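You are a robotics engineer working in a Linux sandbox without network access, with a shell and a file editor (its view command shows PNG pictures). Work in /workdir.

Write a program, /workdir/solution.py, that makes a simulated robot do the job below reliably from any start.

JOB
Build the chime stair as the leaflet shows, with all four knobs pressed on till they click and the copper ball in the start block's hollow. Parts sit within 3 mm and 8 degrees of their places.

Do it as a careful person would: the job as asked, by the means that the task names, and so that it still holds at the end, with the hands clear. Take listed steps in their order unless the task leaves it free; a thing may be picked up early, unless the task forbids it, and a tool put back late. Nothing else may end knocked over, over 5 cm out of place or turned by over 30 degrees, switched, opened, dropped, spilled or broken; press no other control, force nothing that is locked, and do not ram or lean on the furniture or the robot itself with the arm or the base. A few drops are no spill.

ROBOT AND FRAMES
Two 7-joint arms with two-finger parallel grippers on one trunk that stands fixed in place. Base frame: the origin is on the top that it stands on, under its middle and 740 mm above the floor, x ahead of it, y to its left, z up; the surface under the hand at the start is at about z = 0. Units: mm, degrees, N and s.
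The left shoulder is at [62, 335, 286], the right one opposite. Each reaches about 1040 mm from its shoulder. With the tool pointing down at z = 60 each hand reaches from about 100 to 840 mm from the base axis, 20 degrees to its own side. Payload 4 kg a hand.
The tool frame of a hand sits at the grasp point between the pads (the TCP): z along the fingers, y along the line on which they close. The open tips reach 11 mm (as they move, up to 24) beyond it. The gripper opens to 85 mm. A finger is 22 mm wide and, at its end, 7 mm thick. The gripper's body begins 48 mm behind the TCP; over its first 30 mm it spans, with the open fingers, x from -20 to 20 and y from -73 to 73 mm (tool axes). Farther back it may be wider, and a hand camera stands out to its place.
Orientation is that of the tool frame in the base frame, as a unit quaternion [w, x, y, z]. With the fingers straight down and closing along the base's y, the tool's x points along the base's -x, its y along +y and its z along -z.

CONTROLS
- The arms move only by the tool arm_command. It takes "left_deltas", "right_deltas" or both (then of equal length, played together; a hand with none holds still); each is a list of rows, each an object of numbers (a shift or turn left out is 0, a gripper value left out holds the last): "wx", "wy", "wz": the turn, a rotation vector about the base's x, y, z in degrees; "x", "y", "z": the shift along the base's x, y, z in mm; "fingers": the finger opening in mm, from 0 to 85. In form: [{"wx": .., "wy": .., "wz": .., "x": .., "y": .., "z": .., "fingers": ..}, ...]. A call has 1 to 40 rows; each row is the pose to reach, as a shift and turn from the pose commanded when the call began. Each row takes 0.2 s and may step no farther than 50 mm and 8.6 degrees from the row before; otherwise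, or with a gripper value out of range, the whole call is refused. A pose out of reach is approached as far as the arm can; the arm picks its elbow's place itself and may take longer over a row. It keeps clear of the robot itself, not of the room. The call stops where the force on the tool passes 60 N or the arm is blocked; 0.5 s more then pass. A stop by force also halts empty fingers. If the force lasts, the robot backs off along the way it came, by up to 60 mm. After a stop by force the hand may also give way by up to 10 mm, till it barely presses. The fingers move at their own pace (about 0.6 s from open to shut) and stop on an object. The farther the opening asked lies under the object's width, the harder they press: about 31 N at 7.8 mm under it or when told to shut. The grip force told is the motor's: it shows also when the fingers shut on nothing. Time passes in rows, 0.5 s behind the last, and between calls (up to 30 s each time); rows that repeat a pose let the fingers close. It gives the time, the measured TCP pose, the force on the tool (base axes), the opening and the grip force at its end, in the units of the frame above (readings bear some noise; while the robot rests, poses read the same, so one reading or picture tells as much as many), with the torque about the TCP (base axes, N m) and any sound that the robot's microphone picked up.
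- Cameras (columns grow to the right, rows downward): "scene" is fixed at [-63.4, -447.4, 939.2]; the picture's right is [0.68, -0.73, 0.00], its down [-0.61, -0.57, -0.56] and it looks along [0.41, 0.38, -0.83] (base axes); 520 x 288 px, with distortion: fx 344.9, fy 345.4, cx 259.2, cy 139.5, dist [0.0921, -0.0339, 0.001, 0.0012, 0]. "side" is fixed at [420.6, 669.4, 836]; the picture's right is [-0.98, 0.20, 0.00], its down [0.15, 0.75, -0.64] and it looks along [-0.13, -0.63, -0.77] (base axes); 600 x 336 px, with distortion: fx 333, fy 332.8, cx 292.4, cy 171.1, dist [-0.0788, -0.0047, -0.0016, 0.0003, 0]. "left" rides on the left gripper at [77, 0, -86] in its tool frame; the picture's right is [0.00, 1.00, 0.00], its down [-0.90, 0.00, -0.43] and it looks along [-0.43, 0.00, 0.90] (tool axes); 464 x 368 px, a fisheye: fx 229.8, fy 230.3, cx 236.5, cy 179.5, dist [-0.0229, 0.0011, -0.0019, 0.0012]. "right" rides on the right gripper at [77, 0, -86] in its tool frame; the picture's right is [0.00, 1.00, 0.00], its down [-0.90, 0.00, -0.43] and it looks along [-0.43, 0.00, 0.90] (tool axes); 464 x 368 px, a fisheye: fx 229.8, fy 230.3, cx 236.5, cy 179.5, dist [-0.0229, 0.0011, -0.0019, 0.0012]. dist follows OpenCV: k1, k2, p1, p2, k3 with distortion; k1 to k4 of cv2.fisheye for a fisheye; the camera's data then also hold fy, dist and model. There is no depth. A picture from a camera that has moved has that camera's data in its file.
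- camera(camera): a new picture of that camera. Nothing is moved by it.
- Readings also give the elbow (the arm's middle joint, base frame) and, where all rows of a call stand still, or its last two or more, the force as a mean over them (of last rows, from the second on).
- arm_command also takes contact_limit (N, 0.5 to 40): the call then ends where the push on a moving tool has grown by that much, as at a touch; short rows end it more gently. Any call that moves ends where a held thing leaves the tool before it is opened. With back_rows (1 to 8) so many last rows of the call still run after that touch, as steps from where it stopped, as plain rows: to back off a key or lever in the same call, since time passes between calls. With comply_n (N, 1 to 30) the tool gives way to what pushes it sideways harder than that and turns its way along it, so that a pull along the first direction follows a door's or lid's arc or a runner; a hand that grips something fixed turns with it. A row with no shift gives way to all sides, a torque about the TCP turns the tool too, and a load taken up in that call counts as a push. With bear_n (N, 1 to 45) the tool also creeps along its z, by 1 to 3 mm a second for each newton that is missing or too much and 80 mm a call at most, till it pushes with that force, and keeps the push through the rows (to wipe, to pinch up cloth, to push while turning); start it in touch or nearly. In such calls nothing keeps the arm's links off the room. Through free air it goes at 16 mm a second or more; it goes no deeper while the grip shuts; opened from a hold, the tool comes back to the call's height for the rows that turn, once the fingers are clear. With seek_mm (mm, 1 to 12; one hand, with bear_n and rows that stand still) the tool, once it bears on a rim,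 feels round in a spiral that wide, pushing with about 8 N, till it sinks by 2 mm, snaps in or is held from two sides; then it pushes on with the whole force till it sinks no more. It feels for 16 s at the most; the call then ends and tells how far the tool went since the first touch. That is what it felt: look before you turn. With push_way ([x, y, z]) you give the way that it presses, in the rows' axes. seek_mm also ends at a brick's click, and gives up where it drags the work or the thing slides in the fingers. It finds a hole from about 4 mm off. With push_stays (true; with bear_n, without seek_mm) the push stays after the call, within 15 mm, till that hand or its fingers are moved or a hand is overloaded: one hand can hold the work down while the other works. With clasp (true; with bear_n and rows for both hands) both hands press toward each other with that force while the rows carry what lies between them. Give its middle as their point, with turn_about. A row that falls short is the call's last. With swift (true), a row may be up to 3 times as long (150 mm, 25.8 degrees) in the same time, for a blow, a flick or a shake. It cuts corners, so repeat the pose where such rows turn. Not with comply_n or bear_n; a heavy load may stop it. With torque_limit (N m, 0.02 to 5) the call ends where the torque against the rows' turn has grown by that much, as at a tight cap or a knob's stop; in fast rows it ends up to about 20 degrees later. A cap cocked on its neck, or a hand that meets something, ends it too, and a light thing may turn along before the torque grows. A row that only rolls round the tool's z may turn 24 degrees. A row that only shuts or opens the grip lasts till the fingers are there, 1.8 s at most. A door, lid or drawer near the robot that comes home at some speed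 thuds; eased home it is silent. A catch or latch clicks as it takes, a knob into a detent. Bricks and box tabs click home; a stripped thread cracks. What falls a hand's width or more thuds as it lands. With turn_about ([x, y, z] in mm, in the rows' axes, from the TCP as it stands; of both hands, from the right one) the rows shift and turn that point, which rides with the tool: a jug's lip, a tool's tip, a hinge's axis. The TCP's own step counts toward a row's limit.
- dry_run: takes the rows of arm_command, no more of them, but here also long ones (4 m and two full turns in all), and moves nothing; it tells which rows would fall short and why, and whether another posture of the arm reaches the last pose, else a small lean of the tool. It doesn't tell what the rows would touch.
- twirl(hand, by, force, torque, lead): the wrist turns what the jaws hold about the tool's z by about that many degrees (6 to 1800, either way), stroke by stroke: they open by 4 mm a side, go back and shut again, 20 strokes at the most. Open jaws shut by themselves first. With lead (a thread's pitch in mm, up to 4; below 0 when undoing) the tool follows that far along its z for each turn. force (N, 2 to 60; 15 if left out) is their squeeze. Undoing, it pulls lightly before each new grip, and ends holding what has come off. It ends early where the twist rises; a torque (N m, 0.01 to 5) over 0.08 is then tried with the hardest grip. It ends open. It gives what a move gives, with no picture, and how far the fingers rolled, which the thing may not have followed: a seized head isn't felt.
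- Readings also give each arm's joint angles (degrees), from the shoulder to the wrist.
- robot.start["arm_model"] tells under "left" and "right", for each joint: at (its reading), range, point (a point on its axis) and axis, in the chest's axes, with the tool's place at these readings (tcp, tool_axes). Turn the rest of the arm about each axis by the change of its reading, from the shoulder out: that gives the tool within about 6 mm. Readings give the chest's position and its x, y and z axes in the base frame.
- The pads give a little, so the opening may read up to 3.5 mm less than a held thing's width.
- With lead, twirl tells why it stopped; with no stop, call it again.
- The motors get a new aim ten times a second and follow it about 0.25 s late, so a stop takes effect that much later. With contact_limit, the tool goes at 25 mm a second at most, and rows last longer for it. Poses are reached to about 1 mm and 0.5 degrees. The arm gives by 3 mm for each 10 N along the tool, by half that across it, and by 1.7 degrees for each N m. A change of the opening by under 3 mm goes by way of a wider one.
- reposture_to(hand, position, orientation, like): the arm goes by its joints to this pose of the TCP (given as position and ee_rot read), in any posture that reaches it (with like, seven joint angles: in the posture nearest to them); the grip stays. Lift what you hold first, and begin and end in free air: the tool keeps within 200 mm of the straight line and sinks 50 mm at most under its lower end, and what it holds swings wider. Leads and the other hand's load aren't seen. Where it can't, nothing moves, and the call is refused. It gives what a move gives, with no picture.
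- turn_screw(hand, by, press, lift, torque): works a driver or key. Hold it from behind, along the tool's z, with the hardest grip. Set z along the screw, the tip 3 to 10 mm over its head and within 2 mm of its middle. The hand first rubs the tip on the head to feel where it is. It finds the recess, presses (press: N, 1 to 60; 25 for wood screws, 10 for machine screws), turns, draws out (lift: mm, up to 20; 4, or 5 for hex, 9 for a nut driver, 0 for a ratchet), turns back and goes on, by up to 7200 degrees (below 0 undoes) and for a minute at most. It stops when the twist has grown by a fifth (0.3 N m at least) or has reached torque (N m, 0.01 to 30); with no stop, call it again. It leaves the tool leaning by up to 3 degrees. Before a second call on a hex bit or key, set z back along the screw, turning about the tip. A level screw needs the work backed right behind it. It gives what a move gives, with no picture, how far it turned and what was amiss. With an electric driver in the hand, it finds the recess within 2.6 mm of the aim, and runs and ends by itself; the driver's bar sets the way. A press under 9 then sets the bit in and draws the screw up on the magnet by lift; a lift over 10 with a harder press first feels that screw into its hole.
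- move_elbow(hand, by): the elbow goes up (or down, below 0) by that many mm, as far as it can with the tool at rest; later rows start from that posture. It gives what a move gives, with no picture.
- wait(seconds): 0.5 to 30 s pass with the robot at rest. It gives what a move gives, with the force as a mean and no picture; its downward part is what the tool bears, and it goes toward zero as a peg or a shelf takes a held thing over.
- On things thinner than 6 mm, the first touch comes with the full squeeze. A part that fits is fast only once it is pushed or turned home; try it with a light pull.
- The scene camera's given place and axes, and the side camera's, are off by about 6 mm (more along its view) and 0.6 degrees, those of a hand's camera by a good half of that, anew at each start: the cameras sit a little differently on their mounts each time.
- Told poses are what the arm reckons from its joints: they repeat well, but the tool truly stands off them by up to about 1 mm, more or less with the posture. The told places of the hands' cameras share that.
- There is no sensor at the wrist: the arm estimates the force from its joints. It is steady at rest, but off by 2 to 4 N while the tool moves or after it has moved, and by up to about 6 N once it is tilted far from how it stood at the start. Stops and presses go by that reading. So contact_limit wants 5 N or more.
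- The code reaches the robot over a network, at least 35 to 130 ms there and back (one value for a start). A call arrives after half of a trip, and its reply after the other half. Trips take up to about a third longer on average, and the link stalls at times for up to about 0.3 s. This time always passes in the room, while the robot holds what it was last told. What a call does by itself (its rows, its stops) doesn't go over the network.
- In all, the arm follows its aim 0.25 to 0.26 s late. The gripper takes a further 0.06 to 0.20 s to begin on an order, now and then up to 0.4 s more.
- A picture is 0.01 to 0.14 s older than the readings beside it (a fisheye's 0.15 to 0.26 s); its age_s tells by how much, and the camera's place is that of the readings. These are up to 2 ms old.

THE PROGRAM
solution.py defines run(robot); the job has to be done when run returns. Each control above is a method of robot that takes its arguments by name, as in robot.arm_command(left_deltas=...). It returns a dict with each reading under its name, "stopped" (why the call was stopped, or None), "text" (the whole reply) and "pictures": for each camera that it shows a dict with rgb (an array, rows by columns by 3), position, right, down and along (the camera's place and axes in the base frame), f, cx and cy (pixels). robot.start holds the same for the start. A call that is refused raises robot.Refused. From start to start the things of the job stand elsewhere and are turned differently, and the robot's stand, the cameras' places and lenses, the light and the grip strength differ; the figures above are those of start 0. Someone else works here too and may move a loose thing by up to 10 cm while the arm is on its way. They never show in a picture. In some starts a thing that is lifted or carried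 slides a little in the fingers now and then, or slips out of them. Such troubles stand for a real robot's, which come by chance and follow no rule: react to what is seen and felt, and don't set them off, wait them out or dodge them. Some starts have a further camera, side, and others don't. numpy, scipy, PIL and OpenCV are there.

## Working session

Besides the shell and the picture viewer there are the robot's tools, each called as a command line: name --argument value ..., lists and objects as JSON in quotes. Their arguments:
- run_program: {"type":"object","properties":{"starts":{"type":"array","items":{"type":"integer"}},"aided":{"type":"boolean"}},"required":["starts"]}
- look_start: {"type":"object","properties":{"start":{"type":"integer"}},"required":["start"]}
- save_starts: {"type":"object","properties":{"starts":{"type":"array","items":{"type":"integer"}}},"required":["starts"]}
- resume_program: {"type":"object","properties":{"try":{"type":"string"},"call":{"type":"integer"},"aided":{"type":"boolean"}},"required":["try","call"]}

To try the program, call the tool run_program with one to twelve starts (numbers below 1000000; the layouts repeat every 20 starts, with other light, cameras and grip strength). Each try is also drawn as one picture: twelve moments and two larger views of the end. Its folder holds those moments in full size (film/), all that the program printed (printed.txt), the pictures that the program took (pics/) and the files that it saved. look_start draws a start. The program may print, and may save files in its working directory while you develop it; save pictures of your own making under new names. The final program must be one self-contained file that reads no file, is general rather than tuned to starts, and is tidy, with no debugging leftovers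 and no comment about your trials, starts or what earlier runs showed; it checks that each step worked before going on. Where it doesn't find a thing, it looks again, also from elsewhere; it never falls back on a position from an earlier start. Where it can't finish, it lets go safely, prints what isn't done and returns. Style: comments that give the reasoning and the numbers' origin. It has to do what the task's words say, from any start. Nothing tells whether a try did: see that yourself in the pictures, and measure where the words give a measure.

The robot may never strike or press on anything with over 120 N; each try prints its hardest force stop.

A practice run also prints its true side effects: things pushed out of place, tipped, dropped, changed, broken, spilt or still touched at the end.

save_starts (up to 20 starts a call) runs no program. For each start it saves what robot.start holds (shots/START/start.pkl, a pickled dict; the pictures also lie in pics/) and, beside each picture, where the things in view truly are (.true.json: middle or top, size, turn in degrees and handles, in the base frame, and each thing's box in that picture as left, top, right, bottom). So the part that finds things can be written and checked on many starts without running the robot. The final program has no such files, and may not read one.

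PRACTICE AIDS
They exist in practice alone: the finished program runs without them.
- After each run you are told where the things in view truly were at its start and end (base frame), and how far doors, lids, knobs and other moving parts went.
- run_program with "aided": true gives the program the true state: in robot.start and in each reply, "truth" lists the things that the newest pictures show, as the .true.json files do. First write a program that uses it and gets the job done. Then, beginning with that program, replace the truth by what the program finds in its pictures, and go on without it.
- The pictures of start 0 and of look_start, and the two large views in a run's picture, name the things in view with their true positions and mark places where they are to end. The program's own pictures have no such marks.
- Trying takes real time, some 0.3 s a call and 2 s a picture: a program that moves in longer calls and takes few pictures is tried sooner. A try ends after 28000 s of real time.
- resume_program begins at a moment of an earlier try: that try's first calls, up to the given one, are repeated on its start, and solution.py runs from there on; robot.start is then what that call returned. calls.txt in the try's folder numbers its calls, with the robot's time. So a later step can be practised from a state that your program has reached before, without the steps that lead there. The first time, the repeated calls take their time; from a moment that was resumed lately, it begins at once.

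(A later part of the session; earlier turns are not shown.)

```bash
cd /workdir; cat src/i_job.py src/y_dev.py
```

```text
# ---------------------------------------------------------------- the job

TRIES = 14              # for each part; each detour and each turning over counts as one

# The seats have half a mm to one of play. A part that stops on a rim is lifted and tried again,
# then beside that, chiefly along the camera's line of sight. Sliding it would drag the base.
AIMS = ((0, 0), (0, 0), (1.2, 0), (-1.2, 0), (0, 0.9), (0, -0.9), (2.4, 0), (-2.4, 0))


class Builder(Finder):

    # ---- taking a part

    @staticmethod
    def grasp(arm, part, goal, away, grip, put):
        """Come in against the direction `away` till the tool is at `goal`, and grip."""
        arm.move(pose(*(part.rise - 3) * away) @ goal)
        if not arm.descend(goal, step=3):
            arm.trim(goal[:3, 3], within=0.8)
        arm.fingers(grip.width - SQUEEZE)
        if not arm.holds(grip, slack=1.2):
            arm.fingers(grip.width + OPEN_BY)
            raise Trouble('the grip missed')
        # The pads centre it and turn it square; along them it stays where it was. A round part
        # is from now on thought of as turned to suit the grip with which it is put in place.
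        x, _, z, _, wy, _ = numbers(inv(arm.T) @ goal)
        miss, waist = pose(x, 0, z, wy=wy), part.waist * Z
        part.held = miss @ inv(put.T)
        part.held[:3, 3] += apply(miss @ inv(grip.T), waist) - apply(part.held, waist)
        part.T, part.grip, part.taken, part.views, arm.load = None, put, part.held, [], part

    def take(self, arm, part, grip, put):
        part.takes.append((arm, grip, part.T))
        self.travel(arm, backed(part.T @ grip.T, part.rise + 40), grip.width + OPEN_BY)
        self.scene.sight(part, arm.look(), thorough=True)
        arm.descend(backed(part.T @ grip.T, part.rise))
        self.scene.sight(part, arm.look())
        goal = part.T @ grip.T
        part.takes[-1] = (arm, grip, part.T)
        if arm.room_to_grip(goal, grip, self.obstacles(arm, part)) < 0.3:
            raise Trouble('the fingers have no room')
        self.grasp(arm, part, goal, way_up(goal), grip, put)
        arm.glide(16 * Z, step=4)

    def hand_over(self, giver, meeting, grip):
        """The other hand measures the part, which may have slid down, and takes it with `grip`."""
        scene, taker, part = self.scene, self.other(giver), giver.load
        self.travel(giver, meeting @ inv(part.held))
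        T, views = giver.T @ part.held, []
        start = T @ grip.T @ pose(z=-REACH_IN)
        self.travel(taker, start, grip.width + OPEN_BY)
        others = scene.everything() + [(hand_shape(round(giver.gap)), giver.T)]
        try:
            for back in (REACH_IN, part.rise + 10):
                taker.descend(T @ grip.T @ pose(z=-back))
                views.append(taker.look())
                starts = [pose(*slid * giver.T[:3, 2]) @ T for slid in (0, 6, 12)]
                share, found = max((scene.refit(part.shape, guess, views, others, IN_HAND)
                                    for guess in starts), key=by_first)
                note('in hand', round(share, 2), numbers(inv(T) @ found))  #DBG
                shown(views[-1], [(part.shape, found)], others)  #DBG
                if share < SEEN:
                    raise Trouble('the other hand does not see it')
                T = found
            self.grasp(taker, part, T @ grip.T, -(T @ grip.T)[:3, 2], grip, grip)
        except Trouble:
            taker.move(start)
            raise
        giver.let_go(-giver.T[:3, 2])
        return taker

    def set_down(self, arm, place, grip):
        """Lower the held part till it or a finger tip touches, and let go."""
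        part, goal = arm.load, place @ grip.T
        goal[:3, 3] += apply(place, part.waist * Z) - apply(goal @ part.held, part.waist * Z)
        self.travel(arm, goal)
        arm.move(raised(goal, 16), step=5, contact_limit=10)
        arm.trim(raised(goal, 16)[:3, 3], within=0.6)
        arm.move(raised(goal, -2), step=1.2, contact_limit=7)
        part.T = part.last_seen = pose(*(arm.T - goal)[:2, 3]) @ place
        arm.let_go(way_up(goal))

    # ---- building a part in

    def find_stair(self, view, part, T):
        """The stair's pose as the arm has to reckon it in this posture; `part` is at T."""
        scene, stair = self.scene, self.scene.stair(part)
        others = scene.around() + [(part.shape, T)]
        work = Guess(scene.base, WORK)
        best = (*fit([view], [(stair, work)], others), work.T)
        note('stair', round(best[0], 2), work.strayed())  #DBG
        if best[0] < SEEN:                  # the base lies loose, and may have been shifted
            for T in view.sweep(base_shape(), scene.base[:2, 3], 120, 0):
                share, T = scene.refit(stair, T, [view], others, WORK, True)
                note('stair elsewhere', round(share, 2), numbers(inv(scene.base) @ T))  #DBG
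                best = max(best, (share - 0.1, T), key=by_first)
        if best[0] < 0.3:
            raise Trouble('the stair was lost from sight')
        before, scene.base = scene.base, levelled(best[1], 0)
        if apart(scene.base, before) > 8 or turned(scene.base, before) > 4:
            raise Trouble('the stair has been moved')
        return best[1]

    def line_up(self, arm):
        """Measure the held part and the stair in one picture. Gives the pose of the part's seat.
        One picture hardly shows the part's distance, so it is taken to sit as it was gripped,
        unless it matches clearly better after sliding down or swinging between the fingers."""
        scene, part, view = self.scene, arm.load, arm.look()
        work = self.find_stair(view, part, view.tool @ part.held)
        others = scene.around() + [(scene.stair(), work)]
        T = view.tool @ part.taken
        pads = pose(*apply(view.tool, (tip_reach(arm.gap) - 8) * Z), wz=heading(view.tool))
        turns = not isinstance(part, Round)

        def trial(slid, swung, spread):
            start = raised(pads @ pose(wy=swung) @ inv(pads) @ T, -slid)
            guess = Guess(start, np.multiply(spread, [1] * 3 + [1 if turns else 0.1] * 3), inv(T) @ pads)
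            share, = fit([view], [(part.shape, guess)], others, reaches=(6, 4, 2.5, 1.5, 1.5))
            return share - slid / 500, guess.T

        def slides(swings):
            return [trial(slid, swung, (0.1 + slid / 20, 0.5, 2, 0.3, 2, 0.3))
                    for slid in range(0, 25, 4) for swung in swings]

        # The freer fit gains up to 0.1 from glare alone; a slide of 3 mm gains 0.2.
        share, found = trial(0, 0, (0.5, 0.5, 0.4, 0.3, 0.4, 0.3))
        trials = [(share + (0.13 if turns else 0.05), found), *slides([0])]
        if turns and max(trials, key=by_first)[0] < SURE:
            trials += slides((-14, -7, 7, 14))
        share, found = max(trials, key=by_first)
        note('line_up', round(share, 2), 'load', numbers(inv(pads) @ found @ inv(T) @ pads), 'off', numbers(inv(work @ part.target()) @ found))  #DBG
        shown(view, [(scene.stair(), work), (part.shape, found)], scene.around())  #DBG
        part.held = inv(view.tool) @ found
        return work @ part.target()

    def insert(self, arm, shift):
        """Bring the held part down into its seat, aiming off by `shift` along the tool's level
        axes. Tells whether it went in."""
        part = arm.load
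        seat = self.line_up(arm)
        above = pose(*apply(pose(wz=heading(arm.T)), [*shift, part.lead + 2])) @ seat
        arm.move(above @ inv(part.held))
        arm.trim(above[:3, 3], part.held[:3, 3])

        def height():
            return (arm.T @ part.held)[2, 3] - seat[2, 3]

        # Where the fingers have no room at the seat they stop short; else it is pushed home.
        drop = height() + 2
        if part.grip.short:
            drop = min(drop, arm.T[2, 3] - (seat @ part.grip.T)[2, 3] - part.grip.short)
        end = max(0, height() - drop)
        note('aligned', numbers(inv(seat) @ arm.T @ part.held), 'end', round(end, 1))  #DBG
        arm.glide(-drop * Z, step=1.2, contact_limit=7)
        note('descended', numbers(inv(seat) @ arm.T @ part.held))  #DBG
        if not isinstance(part, Knob):
            # With one end on a rim it stops half as high as with both. The height is good to 2 mm.
            return height() < end + np.clip((part.lead - end) / 2, 1.5, 2 + np.abs(shift).max())
        if not arm.clicked and height() < part.lead - 2:
            arm.glide(-(height() + 6) * Z, step=1.2, contact_limit=25)
        return arm.clicked

    def build_in(self, arm):
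        scene, part = self.scene, arm.load
        seat = scene.base @ part.target()
        self.travel(arm, raised(seat, part.lead + 20) @ inv(part.held))
        arm.descend(raised(self.line_up(arm), part.lead + 6) @ inv(part.held))
        if not any(self.insert(arm, shift) for shift in AIMS):
            part.strayed = True             # it may not be the way round that it seemed
            raise Trouble('it would not go in')
        try:
            part.seat = part.target()
            arm.let_go(Z)
            if not self.inspect(arm, part):
                raise Trouble('it is not seated')
        except Trouble:
            part.seat, part.last_seen, part.strayed = None, seat, True
            raise

    def press(self, arm, part, seat):
        """Press a part home with the closed fingers. Tells by how much it stands too high."""
        skin, solids = hand_shape(0).skin, Solids([(part.shape, seat)])
        goal = arm.T.copy()
        goal[:3, 3] += apply(seat, part.crown) + 15 * Z - apply(arm.T, tip_reach(0) * Z)
        while solids.clearance(apply(goal, skin), 1) > 0.1:
            goal = raised(goal, -0.2)
        if not arm.move(raised(goal, 14), fingers=0, step=5, contact_limit=10):
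            arm.glide(-17 * Z, step=1.2, contact_limit=7)
        height = arm.T[2, 3] - goal[2, 3]
        note('felt', arm.T[:3, 3] - goal[:3, 3], arm.force)  #DBG
        arm.glide(55 * Z, step=12, fingers=part.grip.width + OPEN_BY)
        return height

    def looks_seated(self, part, view):
        """See whether a part is in its place, and just where: the next ones go by that."""
        scene, target = self.scene, part.target()
        work = self.find_stair(view, part, scene.base @ target)
        # What has been pressed is known to be down; the others may stand with one end on a rim.
        guess = Guess(work @ target, (1, 1, 0.3, 0.1, 0.1, 1) if part.crown else (1, 1, 2, 1, 2, 1))
        share, = fit([view], [(part.shape, guess)], scene.around() + [(scene.stair(part), work)])
        note('inspect', part.name, round(share, 2), guess.strayed())  #DBG
        shown(view, [(scene.stair(part), work), (part.shape, guess.T)], scene.around())  #DBG
        miss = apply(guess.T, part.shape.skin) - apply(work @ target, part.shape.skin)
        if share < 0.4 or np.abs(miss).max() > 2.5:
            return False
        part.seat = levelled(inv(work) @ guess.T, target[2, 3])
        return True

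    def inspect(self, arm, part):
        """A knob has proved itself by its click. In doubt, look again from elsewhere."""
        if isinstance(part, Knob):
            return True
        seat = self.scene.base @ part.seat
        if part.crown is not None and abs(self.press(arm, part, seat)) > 2:
            return False
        return (self.looks_seated(part, arm.look())
                or any(self.looks_seated(part, view) for view in self.view_from(*seat[:2, 3])))

    # ---- the whole

    def put_back(self):
        """A part that is still held goes back to where it was taken from. One that has changed
        hands goes to a free place, or else to where it was at first."""
        for arm in self.arms:
            if part := arm.load:
                taker, grip, place = part.takes[-1]
                if taker is not arm:
                    grip = part.grip
                    place = next(Planner(self, part).landings(arm, grip, 0), part.takes[0][2])
                self.set_down(arm, place, grip)

    def advance(self, part):
        """Make the next move with a part."""
        self.put_back()
        self.make_sure(part)
        _, arm, take, put, place, meeting = plan = Planner(self, part).plan()
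        note('plan', part.name, arm.side, round(plan.cost, 1), numbers(take.T), take.tag, *([] if meeting is None else ['meeting', numbers(meeting)]), None if place is None else numbers(place))  #DBG
        self.take(arm, part, take, put if meeting is None else take)
        if meeting is not None:
            arm = self.hand_over(arm, meeting, put)
        if place is None:
            self.build_in(arm)
        else:
            self.set_down(arm, place, take)

    def install(self, part):
        for _ in range(TRIES):
            try:
                self.advance(part)
            except Trouble as trouble:
                print(f'The {part.name}: {trouble}.')
                note('TROUBLE', part.name, trouble)  #DBG
            if part.seat is not None:
                return
        raise Trouble(f'the {part.name} could not be built in')

    def build(self):
        scene, ball = self.scene, self.scene.ball
        self.survey()
        for part in scene.parts:
            if part.seat is not None: continue  #DBG
            checkpoint(self, part)  #DBG
            self.install(part)
        # The hollow is shallow, and the later steps may have shaken the ball out of it.
        seat = scene.base @ ball.seat
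        if not all(self.looks_seated(ball, view) for view in self.view_from(*seat[:2, 3])):
            ball.seat, ball.last_seen, ball.strayed = None, seat, True
            self.install(ball)

    def finish(self):
        for step in (self.put_back, lambda: self.park(self.left), lambda: self.park(self.right)):
            try:
                step()
            except Trouble as trouble:
                print(f'While clearing the hands: {trouble}.')
        missing = [part.name for part in self.scene.parts if part.seat is None]
        print('Not built in: ' + ', '.join(missing) if missing else 'The chime stair is built.')


def run(robot):
    builder = Builder(robot)
    try:
        builder.build()
    except Trouble as trouble:
        print(f'Stopping: {trouble}.')
    builder.finish()


# ================= development hooks (not part of the final program)
import time, pickle, os, traceback, copy
np.set_printoptions(suppress=True, linewidth=250, precision=2)
DEV = dict(log=None, calls=0, t0=time.time(), n=0, time=0, offline=False)
def note(*a):
    if DEV['log'] is not None: print(*[str(x).replace('np.float64', '') for x in a], file=DEV['log'], flush=True)
def log(arm, r):
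    DEV['time'] = r['time_s']
    extra = [l for l in r['text'].split('\n') if l and not l.startswith(('time_s', 'left_', 'right_', 'chest', 'stopped in row'))]
    extra = [l for l in extra if 'joints allow' not in l]
    note('   #%d t%.0f/%.0f' % (DEV['calls'], r['time_s'], time.time() - DEV['t0']), arm.side[0], arm.T[:3, 3].round(1), 'F', arm.force.round(1), 'gap', arm.gap, 'q', np.round(r[arm.side + '_joint angles']).astype(int), 'STOP ' + r['stopped'][:90] if r.get('stopped') else '', ' | '.join(extra)[:330] if DEV['calls'] else '')
def keep(view, arm, picture):
    DEV['n'] += 1; view.number = DEV['n']; view.raw = dict(picture=dict(picture), tcp=arm.T[:3, 3].copy(), gap=arm.gap, side=arm.side)
    view.raw['picture'] = {k: np.array(v) if k == 'rgb' else v for k, v in picture.items()}
    note('   view', view.number)
    pickle.dump(dict(view.raw, mount=arm.mount.T, truth=DEV.get('truth')), open('view_%03d.pkl' % view.number, 'wb'))
def shown(view, placed, others):
    if DEV['log'] is not None and not DEV['offline']:
        flat = lambda L: [(s.edges if e else None, s.solids, getattr(s, 'radius', 0), s.convex, T) for (s, T), e in L]
        pickle.dump(dict(placed=flat((p, 1) for p in placed), others=flat((p, 0) for p in others)), open('shown_%03d.pkl' % view.number, 'wb'))
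def state_of(b):
    s = b.scene; flat = lambda L: [(sh.solids, T) for sh, T in L]
    return dict(base=s.base, corner=s.corner, fixtures=flat(s.fixtures), trays=flat(s.trays), ruled_out=s.ruled_out, mounts=[a.mount.T for a in b.arms], busy=next((a.side for a in b.arms if not a.parked), None),
                parts=[{k: v for k, v in vars(p).items() if isinstance(v, (np.ndarray, int, float, bool, type(None)))} for p in s.parts], calls=DEV['calls'], n=DEV['n'])
def restore(b, d):
    s = b.scene
    def shape(solids): sh = Shape(); sh.solids = solids; return sh
    s.base, s.corner, s.ruled_out = d['base'], d['corner'], d['ruled_out']
    s.fixtures, s.trays = ([(shape(a), T) for a, T in d[k]] for k in ('fixtures', 'trays'))
    for a, T in zip(b.arms, d['mounts']): a.mount = Guess(T, [.3] * 3 + [.05] * 3)
    for p, v in zip(s.parts, d['parts']): vars(p).update({k: v[k] for k in ('T', 'seat', 'last_seen')}, sure=v.get('sure', True))
    for a in b.arms: a.parked = a.side != d['busy']
    DEV['calls'] = d['calls']; DEV['n'] = d['n']
class Enough(Exception): pass
def checkpoint(b, part):
    k = b.scene.parts.index(part); note('=====', k, part.name, 'call', DEV['calls'], 't', DEV['time'])
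    pickle.dump(state_of(b), open('state_%02d.pkl' % k, 'wb'))
    if k >= CONFIG.get('until', 99): raise Enough()
class Counting:
    def __init__(s, r): s.r = r; s.start = r.start; s.Refused = r.Refused
    def __getattr__(s, n):
        def f(**k):
            DEV['calls'] += 1; r = getattr(s.r, n)(**k)
            if n == 'camera' and 'truth' in r: DEV['truth'] = r['truth']
            return r
        return f
_run = run
def run(robot):
    DEV['log'] = open('log.txt', 'w')
    try:
        if 'state' in CONFIG:
            def survey(b):
                t, d = min(CONFIG['state'], key=lambda e: abs(e[0] - robot.start['time_s'])); note('resumed', t, robot.start['time_s']); restore(b, pickle.loads(d))
            Builder.survey = survey
        _run(Counting(robot))
    except Enough: pass
    except Exception:
        note(traceback.format_exc()); print(traceback.format_exc()[-600:])
    note('END', DEV['time'], time.time() - DEV['t0']); DEV['log'].close()
```

```bash
cd /workdir; cat dev/t.py; echo ------; cat dev/t_fall.py; echo ------; cat dev/t_recover.py; echo -----; cat dev/t_plan.py; echo ----; cat dev/ed.py; cat dev/build.py; cat dev/x_drop.py; ls runs | tr '\n' ' '
```

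```text
import sys,glob,json,time,pickle; sys.path.insert(0,'/workdir/dev')
for f in sorted(glob.glob('/workdir/src/[a-y]_*.py')): exec(compile(open(f).read(),f,'exec'))
CONFIG={}
from PIL import Image
from truths import truth
np.set_printoptions(suppress=True,linewidth=180,precision=2)
def loadpic(f):
    d=json.load(open(f[:-4]+'.json')); d['rgb']=np.array(Image.open(f).convert('RGB')); return d
def save(a,name='a',k=1):
    im=Image.fromarray(np.clip(a,0,255).astype(np.uint8))
    if k!=1: im=im.resize((int(im.width*k),int(im.height*k)),Image.LANCZOS)
    im.save('/workdir/pics/'+name+'.png')
def mont(ims,cols):
    H=max(i.shape[0] for i in ims); W=max(i.shape[1] for i in ims); rows=(len(ims)+cols-1)//cols
    M=np.zeros((H*rows,W*cols,3),np.uint8)
    for k,i in enumerate(ims): M[(k//cols)*H:(k//cols)*H+i.shape[0],(k%cols)*W:(k%cols)*W+i.shape[1]]=np.clip(i,0,255)
    return M
def toolpose(rep,side):
    q=rep[side+'_ee_rot']; T=np.eye(4); T[:3,:3]=Rotation.from_quat([*q[1:],q[0]]).as_matrix(); T[:3,3]=rep[side+'_position']; return T
def views(run,mounts=None,gap=85):
    import re,os
    fs=[f for f in sorted(glob.glob(f'/workdir/runs/{run}/pics/*.png')) if not f.split('/')[-1].startswith('000_') and f.endswith(('left.png','right.png'))]
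    mounts=mounts or {s:Guess(np.eye(4),[4]*3+[.5]*3) for s in ('left','right')}; out=[]; P=[]
    if run[:3] in ('005','006'):
        num=lambda t:np.array([float(x) for x in t.split()])
        for l in open(f'/workdir/runs/{run}/log.txt'):
            m=re.match(r'(.) (post|to \[(.*?)\]) err \[(.*?)\]',l)
            if m: P.append((num(m[3]) if m[3] else np.array([370,230 if m[1]=='l' else -230,260]))+num(m[4]))
        P=[P[k] for k in [0,1,2,3,4,5,6,8,10,11,12,13,15]]
    for i,f in enumerate(fs):
        p=loadpic(f); s=f.split('_')[-1][:-4]; A=np.array([p['right'],p['down'],p['along']]).T
        v=View(p,P[i] if P else p['position']-A@CAMERA[:3,:3].T@CAMERA[:3,3],mounts[s],gap); v.side=s; v.file=f; out.append(v)
    return out
def calviews(s):
    cal=pickle.load(open('/workdir/dev/cal.pkl','rb'))[s]
    return views(SURVEY[s] if s else '003_start0',{k:Guess(cal[i],[.3]*3+[.05]*3) for i,k in enumerate(('left','right'))}),cal
def rgb_of(v): return np.sqrt(v.light*255).round().astype(np.uint8)
def overlay(v,placed,k=3,pad=12,reach=1.5,others=(),crop=True,mask=False):
    pts=[]
    for i,(sh,T) in enumerate(placed):
        P,n,o,w=v.find_edges(sh,T,Solids([*others,*placed[:i],*placed[i+1:]]),reach); pts+=list(zip(v.project(P),o,w))
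    uv=np.array([p[0] for p in pts]).reshape(-1,2)
    lo,hi=(np.clip(uv.min(0)-pad,0,[463,367]).astype(int),np.clip(uv.max(0)+pad,0,[464,368]).astype(int)) if crop and len(uv) else (np.array([0,0]),np.array([464,368]))
    im=rgb_of(v)
    if mask: im[(cv2.morphologyEx(v.free,cv2.MORPH_GRADIENT,np.ones((2,2),np.uint8))>0)]=(255,255,0)
    if k<0: k=-k/max(hi-lo)
    im=cv2.resize(im[lo[1]:hi[1],lo[0]:hi[0]],None,fx=k,fy=k,interpolation=cv2.INTER_CUBIC)
    for p,o,w in pts: cv2.circle(im,tuple(np.round((p-lo+.5)*k-.5).astype(int).tolist()),1,(0,0,255) if w<.25 else (0,255,255) if abs(o)<.7 else (255,0,0),-1)
    return im
def grid(v,T,u0,u1,v0,v1,k=6,tick=10):
    u,w=np.meshgrid(np.arange(u0,u1,1/k),np.arange(v1,v0,-1/k)); im=v.sample(rgb_of(v),v.project(apply(T,np.dstack([u,w,0*u]))),cv2.INTER_CUBIC); ov=im.copy()
    for a in range(int(np.ceil(u0/tick))*tick,int(u1)+1,tick): cv2.line(ov,(int((a-u0)*k),0),(int((a-u0)*k),9999),(0,255,255)); cv2.putText(im,str(a),(int((a-u0)*k)+1,10),0,.35,(255,0,0))
    for a in range(int(np.ceil(v0/tick))*tick,int(v1)+1,tick): cv2.line(ov,(0,int((v1-a)*k)),(9999,int((v1-a)*k)),(0,255,255)); cv2.putText(im,str(a),(1,int((v1-a)*k)-2),0,.35,(255,0,0))
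    return (im*.8+ov*.2).astype(np.uint8)
SURVEY={int(r.split('start')[1]):r.split('/')[-1] for r in glob.glob('/workdir/runs/00[56]_*')}
def rv(run,n):
    d=pickle.load(open(f'/workdir/runs/{run}/view_{n:03d}.pkl','rb')); v=View(d['picture'],d['tcp'],Guess(d['mount'],[.3]*3+[.05]*3),d['gap']); v.side=d['side']; v.number=n; return v
def rshown(run,n):
    d=pickle.load(open(f'/workdir/runs/{run}/shown_{n:03d}.pkl','rb')); out=[]
    for key in ('placed','others'):
        L=[]
        for e,so,r,c,T in d[key]:
            s=Sphere(r,COPPER) if r else Shape(convex=c); s.solids=so
            if e is not None: s.edges=e
            L.append((s,T))
        out.append(L)
    return out
def show(run,ns,cols=2,k=1.4,crop=False,raw=False):
    import os; ims=[]
    for n in ns:
        v=rv(run,n)
        if not raw and os.path.exists(f'/workdir/runs/{run}/shown_{n:03d}.pkl'):
            P,O=rshown(run,n); im=overlay(v,P,k=k,others=O,crop=crop)
        else: im=cv2.resize(rgb_of(v),None,fx=abs(k) if k>0 else 1,fy=abs(k) if k>0 else 1,interpolation=cv2.INTER_CUBIC)
        cv2.putText(im,str(n),(4,16),0,.6,(255,0,255),2); ims.append(im)
    save(mont(ims,cols))
------
exec(open('/workdir/dev/t.py').read())
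from drops import drops
class Fake:
    def __init__(s): s.start=pickle.load(open('/workdir/shots/0/start.pkl','rb'))
def builder(run,k):
    b=Builder(Fake()); restore(b,pickle.load(open(f'/workdir/runs/{run}/state_{k:02d}.pkl','rb'))); return b
cases=[(d['run'],0,d['k'],d['views'],d['truth']) for d in drops()]
cases+=[('011_start23',8,8,[61,62],None),('011_start30',8,8,[57,58],None),('011_start25',12,12,[80,79],None),('011_start28',2,2,[24,25],None),('011_start23',6,6,[44,45],None)]
if __name__=='__main__':
  ims=[]; DEV['offline']=True
  if 'v' in sys.argv: DEV['log']=sys.stdout
  for i,(run,st,k,ns,t) in enumerate(cases):
    if [a for a in sys.argv[1:] if a.isdigit()] and str(i) not in sys.argv: continue
    b=builder(run,st); sc=b.scene; p=sc.parts[k]; V=[rv(run,n) for n in ns]; t0=time.time()
    if p.faces and p.mark is None:
        n=ns[0]-(1 if run[:3]=='012' else 2); p.mark=rv(run,n).shade(p.spots,rshown(run,n)[0][0][1]@p.faces[0],Solids([]))
    p.last_seen=p.T; p.T=None
    G=sc.glimpses(p,V[0],V[0].tool[:2,3],240); out='%d %s %s glimpses %s'%(i,run,p.name,[round(float(g[0]),2) for g in G[:3]]); T=G[0][1]
    for n in range(2,len(V)+1):
        p.views=V[:n]; T=sc.locate(p,T)
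        if T is None: out+=' LOST'; break
        out+=' -> %s tilt %.0f'%(apply(T,p.shape.middle).round(),tilt(T))
    print(out,t and (t['centre'],t['tilt']),'%.0fs'%(time.time()-t0),flush=True)
    if T is not None: ims.append(overlay(V[-1],[(p.shape,T)],k=-210,others=sc.everything(p)))
  save(mont(ims,6))
------
# t_recover.py SEED N part-indices...: plan from random rests with perfect execution
import sys; A=[int(a) for a in sys.argv[1:]]; sys.argv=['x']
exec(open('/workdir/dev/t_plan.py').read().split("if __name__")[0])
rng=np.random.default_rng(A[0])
for it in range(A[1]):
  for k in A[2:]:
    lay=int(rng.integers(20)); b=setup(lay); sc=b.scene
    for p in sc.parts[:k]: p.takes=[(None,None,p.T)]; p.seat=p.target(); p.T=None
    p=sc.parts[k]; p.takes=[(None,None,p.T)]; p.T=None; p.strayed=True; r=int(rng.integers(len(p.rests)))
    if isinstance(p,Knob) and rng.random()<.3: r=13
    rel=Relief(sc.everything(),2); sk=apply(p.rests[r],p.shape.skin)
    while True:
        T=pose(*(sc.base[:2,3]+rng.uniform([-150,-350],[250,350])),wz=rng.uniform(0,360)); z=sc.floor(T)
        if rel.under(apply(T,sk)).max()<z+.5 and apply(T,sk)[:,0].min()>130: break
    p.T=p.last_seen=raised(T,z)@p.rests[r]; out='%d %s tilt%d (%d,%d,%d):'%(lay,p.name,round(tilt(p.T)),*T[:2,3],heading(T))
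    for _ in range(6):
        t=time.time()
        try: pl=Planner(b,p).plan()
        except Trouble as e: out+=' FAIL %s %.0fs'%(e,time.time()-t); break
        tool=p.T@pl.take.T; out+=' | %s%.0f lean%d %.0fs'%(pl.arm.side[0],pl.cost,180-tilt(tool),time.time()-t)
        if pl.meeting is not None: out+=' MEET(%d,%d,%d) %d/%d'%(*apply(pl.meeting,p.shape.middle),180-tilt(pl.meeting@pl.take.T),180-tilt(pl.meeting@pl.put.T))
        if pl.place is None: break
        p.T=p.last_seen=pl.place; out+=' ->(%d,%d) tilt%d drop%.0f'%(*p.T[:2,3],round(tilt(p.T)),Planner.drop(pl.take,raised(p.T,-sc.floor(p.T))))
    else: out+=' ENDLESS'
    print(out,flush=True)
-----
exec(open('/workdir/dev/t.py').read())
class Fake:
    def __init__(s,k): s.start=pickle.load(open(f'/workdir/shots/{k}/start.pkl','rb'))
def setup(k):
    b=Builder(Fake(k)); sc=b.scene; T=truth(k); used=[]
    at=lambda t,z:pose(*t['centre'][:2],z,wz=t['yaw'])
    get=lambda n:[t for t in T if n in t['name']]
    sc.base=at(get('base')[0],0); f=get('fence'); mid=pose(*(np.array(f[0]['centre'][:2])+f[1]['centre'][:2])/2,wz=f[0]['yaw'])
    sc.trays.append((tray_shape(),mid@pose(0,-89.5))); y0={8:50,18:50}.get(k,f[0]['centre'][1]+310); x0=683 if k in(5,6,8,18) else 733
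    sc.corner=pose(x0,y0-633); sc.fixtures+=[(walls_shape(),sc.corner)]
    cal=pickle.load(open('/workdir/dev/cal.pkl','rb')); sc.fixtures.append((leaflet_shape(),levelled(cal[k][3],0) if k in cal else pose(x0-195,y0)))
    s=get('stringer'); sc.trays.append((pale_tray_shape(),pose(*(np.array(s[0]['centre'][:2])+s[1]['centre'][:2])/2,wz=s[0]['yaw'])@pose(0,-88.5)))
    for p in sc.parts:
        for t in get(p.name.replace(' bar',' chime')):
            if not any(t is u for u in used):
                used.append(t); p.T=at(t,p.waits_at or sc.floor(at(t,0)))
                if isinstance(p,Fence): sc.fixtures.append((fence_stand_shape(),p.T))
                break
    return b
if __name__=='__main__':
  for k in [int(a) for a in sys.argv[1:]]:
    b=setup(k); out=[]; t0=time.time()
    for p in b.scene.parts:
        if p.T is not None:
            t=time.time(); tag=''
            try:
                p.last_seen=p.T; pl=Planner(b,p).plan(); T=pl.place; pl.arm.parked=False; b.other(pl.arm).parked=True
                if T is not None: tag='D(%d,%d)'%tuple(T[:2,3])
            except Trouble as e: out.append(p.name+' FAIL '+str(e)); pl=None
            if pl:
                lean=round(math.degrees(math.acos(np.clip(-pl.take.T[2,2],-1,1))))
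                if tag or pl.cost>3.5 or lean and not isinstance(p,Bar): out.append('%s %s%.0f%s%s%s%s'%(p.name,pl.arm.side[0],pl.cost,' lean%d'%lean if lean else '',pl.take.tag if isinstance(p,Round) else '',tag,' %.0fs'%(time.time()-t) if time.time()-t>3 else ''))
        p.takes=[(None,None,p.T)]; p.seat=p.target(); p.T=None
    print(k,'%.0fs'%(time.time()-t0),' | '.join(out),flush=True)
----
def sub(p,a,b,c=1):
    p='/workdir/src/'+p; s=open(p).read(); assert a in s,(p,a[:80]); open(p,'w').write(s.replace(a,b,c))
def between(p,a,z,b):
    p='/workdir/src/'+p; s=open(p).read(); i=s.index(a); j=s.index(z,i) if z else len(s); open(p,'w').write(s[:i]+b+s[j:])
import sys,glob,re
args=dict(a.split('=') for a in sys.argv[1:] if '=' in a); final='final' in sys.argv
src=''.join(open(f).read() for f in sorted(glob.glob('/workdir/src/[a-x]_*.py')))
if final: src=''.join(l for l in src.splitlines(True) if '#DBG' not in l)
else:
    cfg={}
    if 'until' in args: cfg['until']=int(args['until'])
    if 'state' in args:      # state=RUN:K,RUN:K
        cfg['state']=[]
        for a in args['state'].split(','):
            r,k=a.split(':'); l=[l for l in open(f'/workdir/runs/{r}/log.txt') if l.startswith('===== %s '%k)][0].split()
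            print(r,'call',l[-3],'t',l[-1]); cfg['state'].append((float(l[-1]),open(f'/workdir/runs/{r}/state_{int(k):02d}.pkl','rb').read()))
    src+=open('/workdir/src/y_dev.py').read()+'CONFIG = %r\n'%cfg
    if 'extra' in args: src+=open(args['extra']).read()
compile(src,'s','exec'); open('/workdir/solution.py','w').write(src); print(len(src.splitlines()),'lines')
# deliberate drops, then the normal recovery. Even starts: stringers and bars; odd: the rest.
def drop_test(b):
    s = b.scene; b.survey(); seed = int(abs(s.base[0, 3]) * 1000) % 99991; rng = np.random.default_rng(seed)
    todo = CONFIG['todo'][min(CONFIG['todo'], key=lambda y: abs(y - b.left.robot.start['left_position'][0]))] if 'todo' in CONFIG else None
    todo = todo or ([0, 1, 2, 3] if seed % 2 else [8, 9, 11, 12, 13, 15]); done = set(); plain = Builder.build_in
    def build_in(b, arm):
        part = arm.load; k = s.parts.index(part)
        if k in done: return plain(b, arm)
        done.add(k); grip = part.grip; stops = s.free_places(part, part.rests[0])[:200]; solids = b.obstacles(arm)
        for _ in range(400):
            S = levelled(stops[rng.integers(len(stops))], 0)
            lean = 0 if k == 10 else rng.uniform(55, 85)
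            a = rng.choice([0, 90, 180, 270]) + rng.normal(0, 8)
            if isinstance(part, (Stringer, Fence)): a = rng.choice([0, 180]) + rng.normal(0, 8); lean -= 15
            if isinstance(part, Bar): a = rng.choice([90, 270]) + rng.normal(0, 8)
            T = S @ pose(0, 0, 0, *lean * spoke(a)) @ inv(part.held)
            sk = np.vstack([hand_shape(85).skin, apply(part.held, part.shape.skin)])
            T = raised(T, rng.uniform(22, 40) - apply(T, sk)[:, 2].min())
            if arm.room(T, 85, solids, 15) >= 15: break
        else: return plain(b, arm)
        b.travel(arm, T); part.last_seen, part.strayed = arm.T @ part.held, True; note('DROP', k, numbers(part.last_seen))
        arm.load = None; arm.fingers(min(85, grip.width + 30)); part.last_seen = pose(*part.last_seen[:3, 3], wz=heading(S))
        raise Trouble('dropped on purpose')
    Builder.build_in = build_in
    for k in todo:
        checkpoint(b, s.parts[k])
        try: b.install(s.parts[k])
        except Trouble as t:
            note('GAVE UP', k, t)
            if k in (0, 1, 8, 9, 11, 12): break
Builder.build = drop_test
002_start0 003_start0 004_start0 005_start1 005_start2 005_start3 005_start4 006_start10 006_start13 006_start16 006_start17 006_start18 006_start19 006_start5 006_start7 006_start8 006_start9 007_start0 007_start10 007_start4 007_start8 008_start1 008_start3 008_start6 008_start9 009_start6 010_start9 011_start20 011_start21 011_start22 011_start23 011_start24 011_start25 011_start26 011_start27 011_start28 011_start29 011_start30 011_start31 012_start12 012_start14 012_start15 012_start17 012_start18 012_start19 013_start40 013_start41 013_start42 013_start43 013_start44 013_start45 014_start51 014_start52 014_start53 014_start54 014_start55 014_start56 014_start57 014_start58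 014_start59 014_start62 014_start63 014_start68 
```

```bash
cd /workdir; for r in runs/01[134]_*; do grep -n -B4 "slipped out" $r/log.txt | grep -v "cmd 2 \[0. 0. 0. 0. 0. 0.\]" | cut -c1-170 | sed "s|^|${r#runs/} |" | tail -n 40; done | head -120; cat dev/brief.py
```

```text
011_start23 477-swing [279.  23. 166.] -92 [ 61.  28.   0. 100.   8.  65.  27.]
011_start23 478-   #225 t438/1037 l [355.9 207.4 167.9] F [ 0.2  1.2 -0.4] gap 13.7 q [ 28  22  -1 110   7  62  20] STOP stopped (left hand): the held thing left the tool; the comman
011_start23 479-   #226 t439/1038 l [356.  208.3 167.9] F [ 0.7  0.2 -0.1] gap 13.7 q [ 28  22  -1 110   7  62  20]  
011_start23 480-   view 43
011_start23 481:TROUBLE orange bar it slipped out of the fingers
011_start23 --
011_start23 657-cmd 6 [  0.     0.   123.99   0.     0.     0.  ] None {}
011_start23 658-   #314 t576/1208 r [460.2 -17.5 215.5] F [ 0.2  0.1 -1.9] gap 39.3 q [38 31 -1 82  1 67 44]  heard: thud
011_start23 659-   #315 t577/1209 r [460.2 -17.5 214.8] F [ 0.5  0.2 -1.8] gap 42.0 q [38 31 -1 82  1 67 44]  
011_start23 660-   view 60
011_start23 661:TROUBLE start block it slipped out of the fingers
011_start25 966-swing [286. -41. 190.] 90 [ 52.  16.   0. 111.   0.  53.  37.]
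011_start25 967-   #459 t852/1595 r [332.7 -82.3 190.2] F [-0.3 -1.6 -0.9] gap 0.0 q [ 41  16  -2 111   1  53  46] STOP stopped (right hand): the held thing left the tool; the comman
011_start25 968-   #460 t853/1596 r [333.5 -83.2 190. ] F [-0.4 -0.9 -1.1] gap 0.0 q [ 41  16  -2 111   1  53  46]  
011_start25 969-   view 78
011_start25 970:TROUBLE fence it slipped out of the fingers
011_start26 977-swing [331.  38. 171.] -40 [46. 31.  0. 93. -2. 71. -5.]
011_start26 978-   #463 t854/1601 l [ 177.1 -201.6  164.8] F [ 0.4  0.9 -0.2] gap 7.2 q [ 68  37  -2  83 -16  58 -89] STOP stopped (left hand): the held thing left the tool; the comm
011_start26 979-   #464 t855/1602 l [ 175.1 -202.1  164.8] F [-0.3  0.5 -0.1] gap 7.2 q [ 68  37  -2  83 -16  58 -89]  
011_start26 980-   view 81
011_start26 981:TROUBLE knob it slipped out of the fingers
011_start28 213-cmd 6 [  0.     0.   118.21   0.     0.     0.  ] None {}
011_start28 214-   #99 t241/786 l [240.3 388.  166.1] F [-1.4  0.7 -0.4] gap 13.9 q [-13   8   1 131   3  56   8] STOP stopped in row 6 (left hand): the held thing left the tool; the
011_start28 215-   #100 t242/787 l [240.2 388.  166. ] F [-1.   0.5 -0.7] gap 13.9 q [-13   8   1 131   3  56   8]  
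011_start28 216-   view 23
011_start28 217:TROUBLE purple bar it slipped out of the fingers
011_start30 625-cmd 6 [  0.     0.   123.63   0.     0.     0.  ] None {}
011_start30 626-   #293 t529/1148 l [178.5  30.8 215.7] F [ 0.4 -0.7 -1.3] gap 42.3 q [ 66   8  -2 116   0  55 -63] STOP stopped in row 6 (left hand): the held thing left the tool; t
011_start30 627-   #294 t530/1149 l [178.5  30.8 215.6] F [ 0.2 -0.6 -1.3] gap 42.3 q [ 66   8  -2 116   0  55 -63]  
011_start30 628-   view 56
011_start30 629:TROUBLE start block it slipped out of the fingers
013_start40 599-swing [521. 282.  74.] 13 [-24.  59.   0.  89. -50.  77.  30.]
013_start40 600-   #267 t563/802 l [520.4 281.3  74.5] F [-2.5  1.  -0.2] gap 11.2 q [-25  59  -1  89 -50  77  29]  
013_start40 601-   #268 t564/802 l [520.4 281.1  74.6] F [-1.9  1.1 -0.2] gap 14.0 q [-25  59  -1  89 -50  77  29]  
013_start40 602-   view 44
013_start40 603:TROUBLE blue bar it slipped out of the fingers
013_start42 572-swing [ 363. -181.  105.] -90 [  0.  29.   0. 124. -43.  44. -53.]
013_start42 573-   #255 t564/794 r [ 362.3 -184.2  103.9] F [1.5 1.2 1.6] gap 0.0 q [  2  28   1 123 -40  45 -51] STOP stopped (right hand): the held thing left the tool; the command
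013_start42 574-   #256 t566/795 r [ 362.5 -184.1  104.2] F [1.1 1.6 1.4] gap 0.0 q [  2  28   1 123 -40  45 -51]  
013_start42 575-   view 38
013_start42 576:TROUBLE fence it slipped out of the fingers
013_start43 640-swing [451.  64. 216.] -43 [ -1.  48.   0.  95. -61.  88. 107.]
013_start43 641-   #281 t623/834 l [470.5 131.8 145.1] F [-0.8  3.2 -1.6] gap 13.9 q [ -1  51   1  84 -42  84  94] STOP stopped (left hand): the held thing left the tool; the command
013_start43 642-   #282 t624/835 l [471.  132.8 144.9] F [-0.9  4.  -1.5] gap 13.9 q [ -1  51   1  84 -42  84  94]  
013_start43 643-   view 44
013_start43 644:TROUBLE purple bar it slipped out of the fingers
013_start45 261-swing [396. 315.  67.] 13 [-24.  45.   0. 110. -34.  60.  31.]
013_start45 262-   #116 t232/439 l [335.1 303.2  66.9] F [ 1.5 -2.4  1.3] gap 14.0 q [-21  39   0 119 -29  53  27] STOP stopped (left hand): the held thing left the tool; the command
013_start45 263-   #117 t234/440 l [334.7 302.7  66.7] F [ 1.7 -1.8  2.3] gap 14.0 q [-20  39   0 120 -29  53  27]  
013_start45 264-   view 23
013_start45 265:TROUBLE purple bar it slipped out of the fingers
014_start51 705-swing [328. -66. 111.] -161 [ 56.  35.   0.  97.   0.  48. 105.]
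014_start51 706-   #322 t535/1026 l [327.7 -66.3 111.5] F [ 0.5 -0.2  0.3] gap 42.4 q [ 58  35   2  97  -2  48 106] STOP stopped (left hand): the held thing left the tool; the comman
014_start51 707-   #323 t536/1028 l [327.7 -66.5 111.5] F [ 0.4 -0.1  0.1] gap 42.4 q [ 58  35   2  97  -2  48 106]  
014_start51 708-   view 54
014_start51 709:TROUBLE start block it slipped out of the fingers
014_start51 --
014_start51 904-swing [156. 129.  72.] 119 [ 78.  38.   0. 100.   0.  42.  41.]
014_start51 905-   #415 t726/1257 r [155.7 128.8  72. ] F [-0.8 -0.8 -1.5] gap 42.0 q [ 77  38  -2 100   2  42  39] STOP stopped (right hand): the held thing left the tool; the comma
014_start51 906-   #416 t727/1257 r [155.6 128.9  72.2] F [-0.2 -0.5 -1.3] gap 42.0 q [ 77  38  -2 100   2  42  39]  
014_start51 907-   view 66
014_start51 908:TROUBLE end box it slipped out of the fingers
014_start56 487-swing [282. 209. 135.] 151 [68. 46.  0. 70.  0. 65. 83.]
014_start56 488-   #221 t389/832 r [281.7 208.9 134.9] F [-0.6  0.9 -0.4] gap 13.3 q [67 46 -1 70  1 65 83]  
014_start56 489-   #222 t390/834 r [281.8 208.9 134.8] F [-0.7  0.9 -0.4] gap 14.0 q [67 46 -1 70  1 65 83]  
014_start56 490-   view 38
014_start56 491:TROUBLE yellow bar it slipped out of the fingers
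014_start58 493-cmd 4 [ 0.    0.   66.33  0.    0.    0.  ] None {}
014_start58 494-   #224 t418/846 r [239.1 222.3 119. ] F [-0.4 -1.8 -0.6] gap 13.6 q [ 73  46   2  72  -1  62 -70]  
014_start58 495-   #225 t420/847 r [239.1 222.1 118.5] F [-0.7 -1.3 -0.4] gap 13.6 q [ 73  46   2  72  -1  61 -70]  
014_start58 496-   view 38
014_start58 497:TROUBLE yellow bar it slipped out of the fingers
014_start62 333-swing [274. 262.  65.] -14 [ 16.  27.   0. 132.  -2.  35.  -1.]
014_start62 334-   #144 t279/666 l [273.5 261.7  65.7] F [-1.   0.5 -0.3] gap 10.9 q [ 16  27   0 132  -2  35  -1]  
014_start62 335-   #145 t280/667 l [273.4 261.9  65.4] F [-0.5  0.4 -0.3] gap 14.0 q [ 16  28   0 132  -2  35  -1]  
014_start62 336-   view 29
014_start62 337:TROUBLE purple bar it slipped out of the fingers
014_start62 --
014_start62 1264-swing [ 379. -225.  109.] 68 [ 18.  22.   0. 123.   0.  35.  49.]
014_start62 1265-   #577 t952/1541 r [ 378.2 -224.9  109.3] F [0.1 0.7 0.7] gap 0.0 q [ 17  22  -1 123   1  35  49] STOP stopped (right hand): the held thing left the tool; the comma
014_start62 1266-   #578 t952/1542 r [ 378.2 -224.9  109.2] F [0.5 0.7 0.7] gap 0.0 q [ 17  22  -1 123   1  35  49]  
014_start62 1267-   view 89
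014_start62 1268:TROUBLE fence it slipped out of the fingers
014_start63 1060-swing [282. -94. 131.] 21 [ 47.  18.   0. 124.  -0.  39. -26.]
014_start63 1061-   #484 t837/1393 r [282.3 -93.7 131.8] F [-0.3 -0.1  1.1] gap 0.0 q [ 46  18   0 124   0  39 -26]  
014_start63 1062-   #485 t838/1394 r [282.2 -93.7 131.4] F [-0.6  0.   1.3] gap 0.0 q [ 46  18   0 124   0  39 -26]  
014_start63 1063-   view 78
014_start63 1064:TROUBLE fence it slipped out of the fingers
import sys,re,glob
def n(s): return [float(x) for x in s.split()]
runs=[r.split('/')[-1] for a in sys.argv[1:] if a!='-q' for r in sorted(glob.glob('/workdir/runs/'+a+('*' if '_' not in a else '')),key=lambda r:int(r.split('start')[-1]))]
for run in runs:
    out=''
    for l in open(f'/workdir/runs/{run}/log.txt'):
        B=[x for x in re.findall(r'\[([-\d. e]+)\]',l)]; w=l.split()
        sh=lambda: (re.search(r' (-?\d\.\d+|0) ',l.strip()+' ') or [0,'?'])[1].lstrip('0')
        if l.startswith('====='): out+='\n'+w[1]+' '+w[2][:6]
        elif l.startswith('calibrated'): out+=' cal%.2f'%float(w[1])
        elif l.startswith('plan'): out+=' '+('L' if ' left ' in l else 'R')+('' if l.strip().endswith('None') else '(detour)')
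        elif l.startswith('sight'): out+=' s'+sh()
        elif l.startswith('stair else'): out+=' E'+sh()
        elif l.startswith('stair'): out+=' w'+sh()
        elif l.startswith('line_up'):
            ld=n(B[0]); out+='/'+sh()+('<SLID %.1f,%.1f,%.1f r%.1f>'%(*ld[:3],ld[4]) if max(abs(x) for x in ld[:3])>1.5 or abs(ld[4])>2 else '')
        elif l.startswith('aligned'): end=float(w[-1])
        elif l.startswith('descended'): o=n(B[0]); out+=' D%.1f'%(o[2]-end)
        elif l.startswith(('sought','pressed')): o=n(B[0]); out+=' %s%.1f'%(w[0][:4].upper(),o[2])
        elif l.startswith('felt'): out+=' F%.1f'%n(B[0])[2]
        elif l.startswith('inspect'): out+='/i'+sh()
        elif l.startswith('ball at'): out+=' ball'+sh()
        elif l.startswith('TROUBLE'): out+=' !'+l[8:].strip()[-30:]+'!'
        elif l.startswith('END'): out+=' END %.0f/%.0f'%(float(w[1]),float(w[2]))
        elif l.startswith('Traceback'): out+=' !TRACEBACK!'
        if 'left the tool' in l: out+=' <LEFT TOOL>'
        if re.search('heard',l): out+=' <'+l.split('heard:')[1].strip()[:14]+'>'
    L=out.split('\n')
    if '-q' in sys.argv: L=[l for i,l in enumerate(L) if i==0 or re.search(r'!|SLID|LEFT|thud| E\.|detour|D.*D[-\d]|END',l)]
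    print(run,'\n   '.join(L))
```

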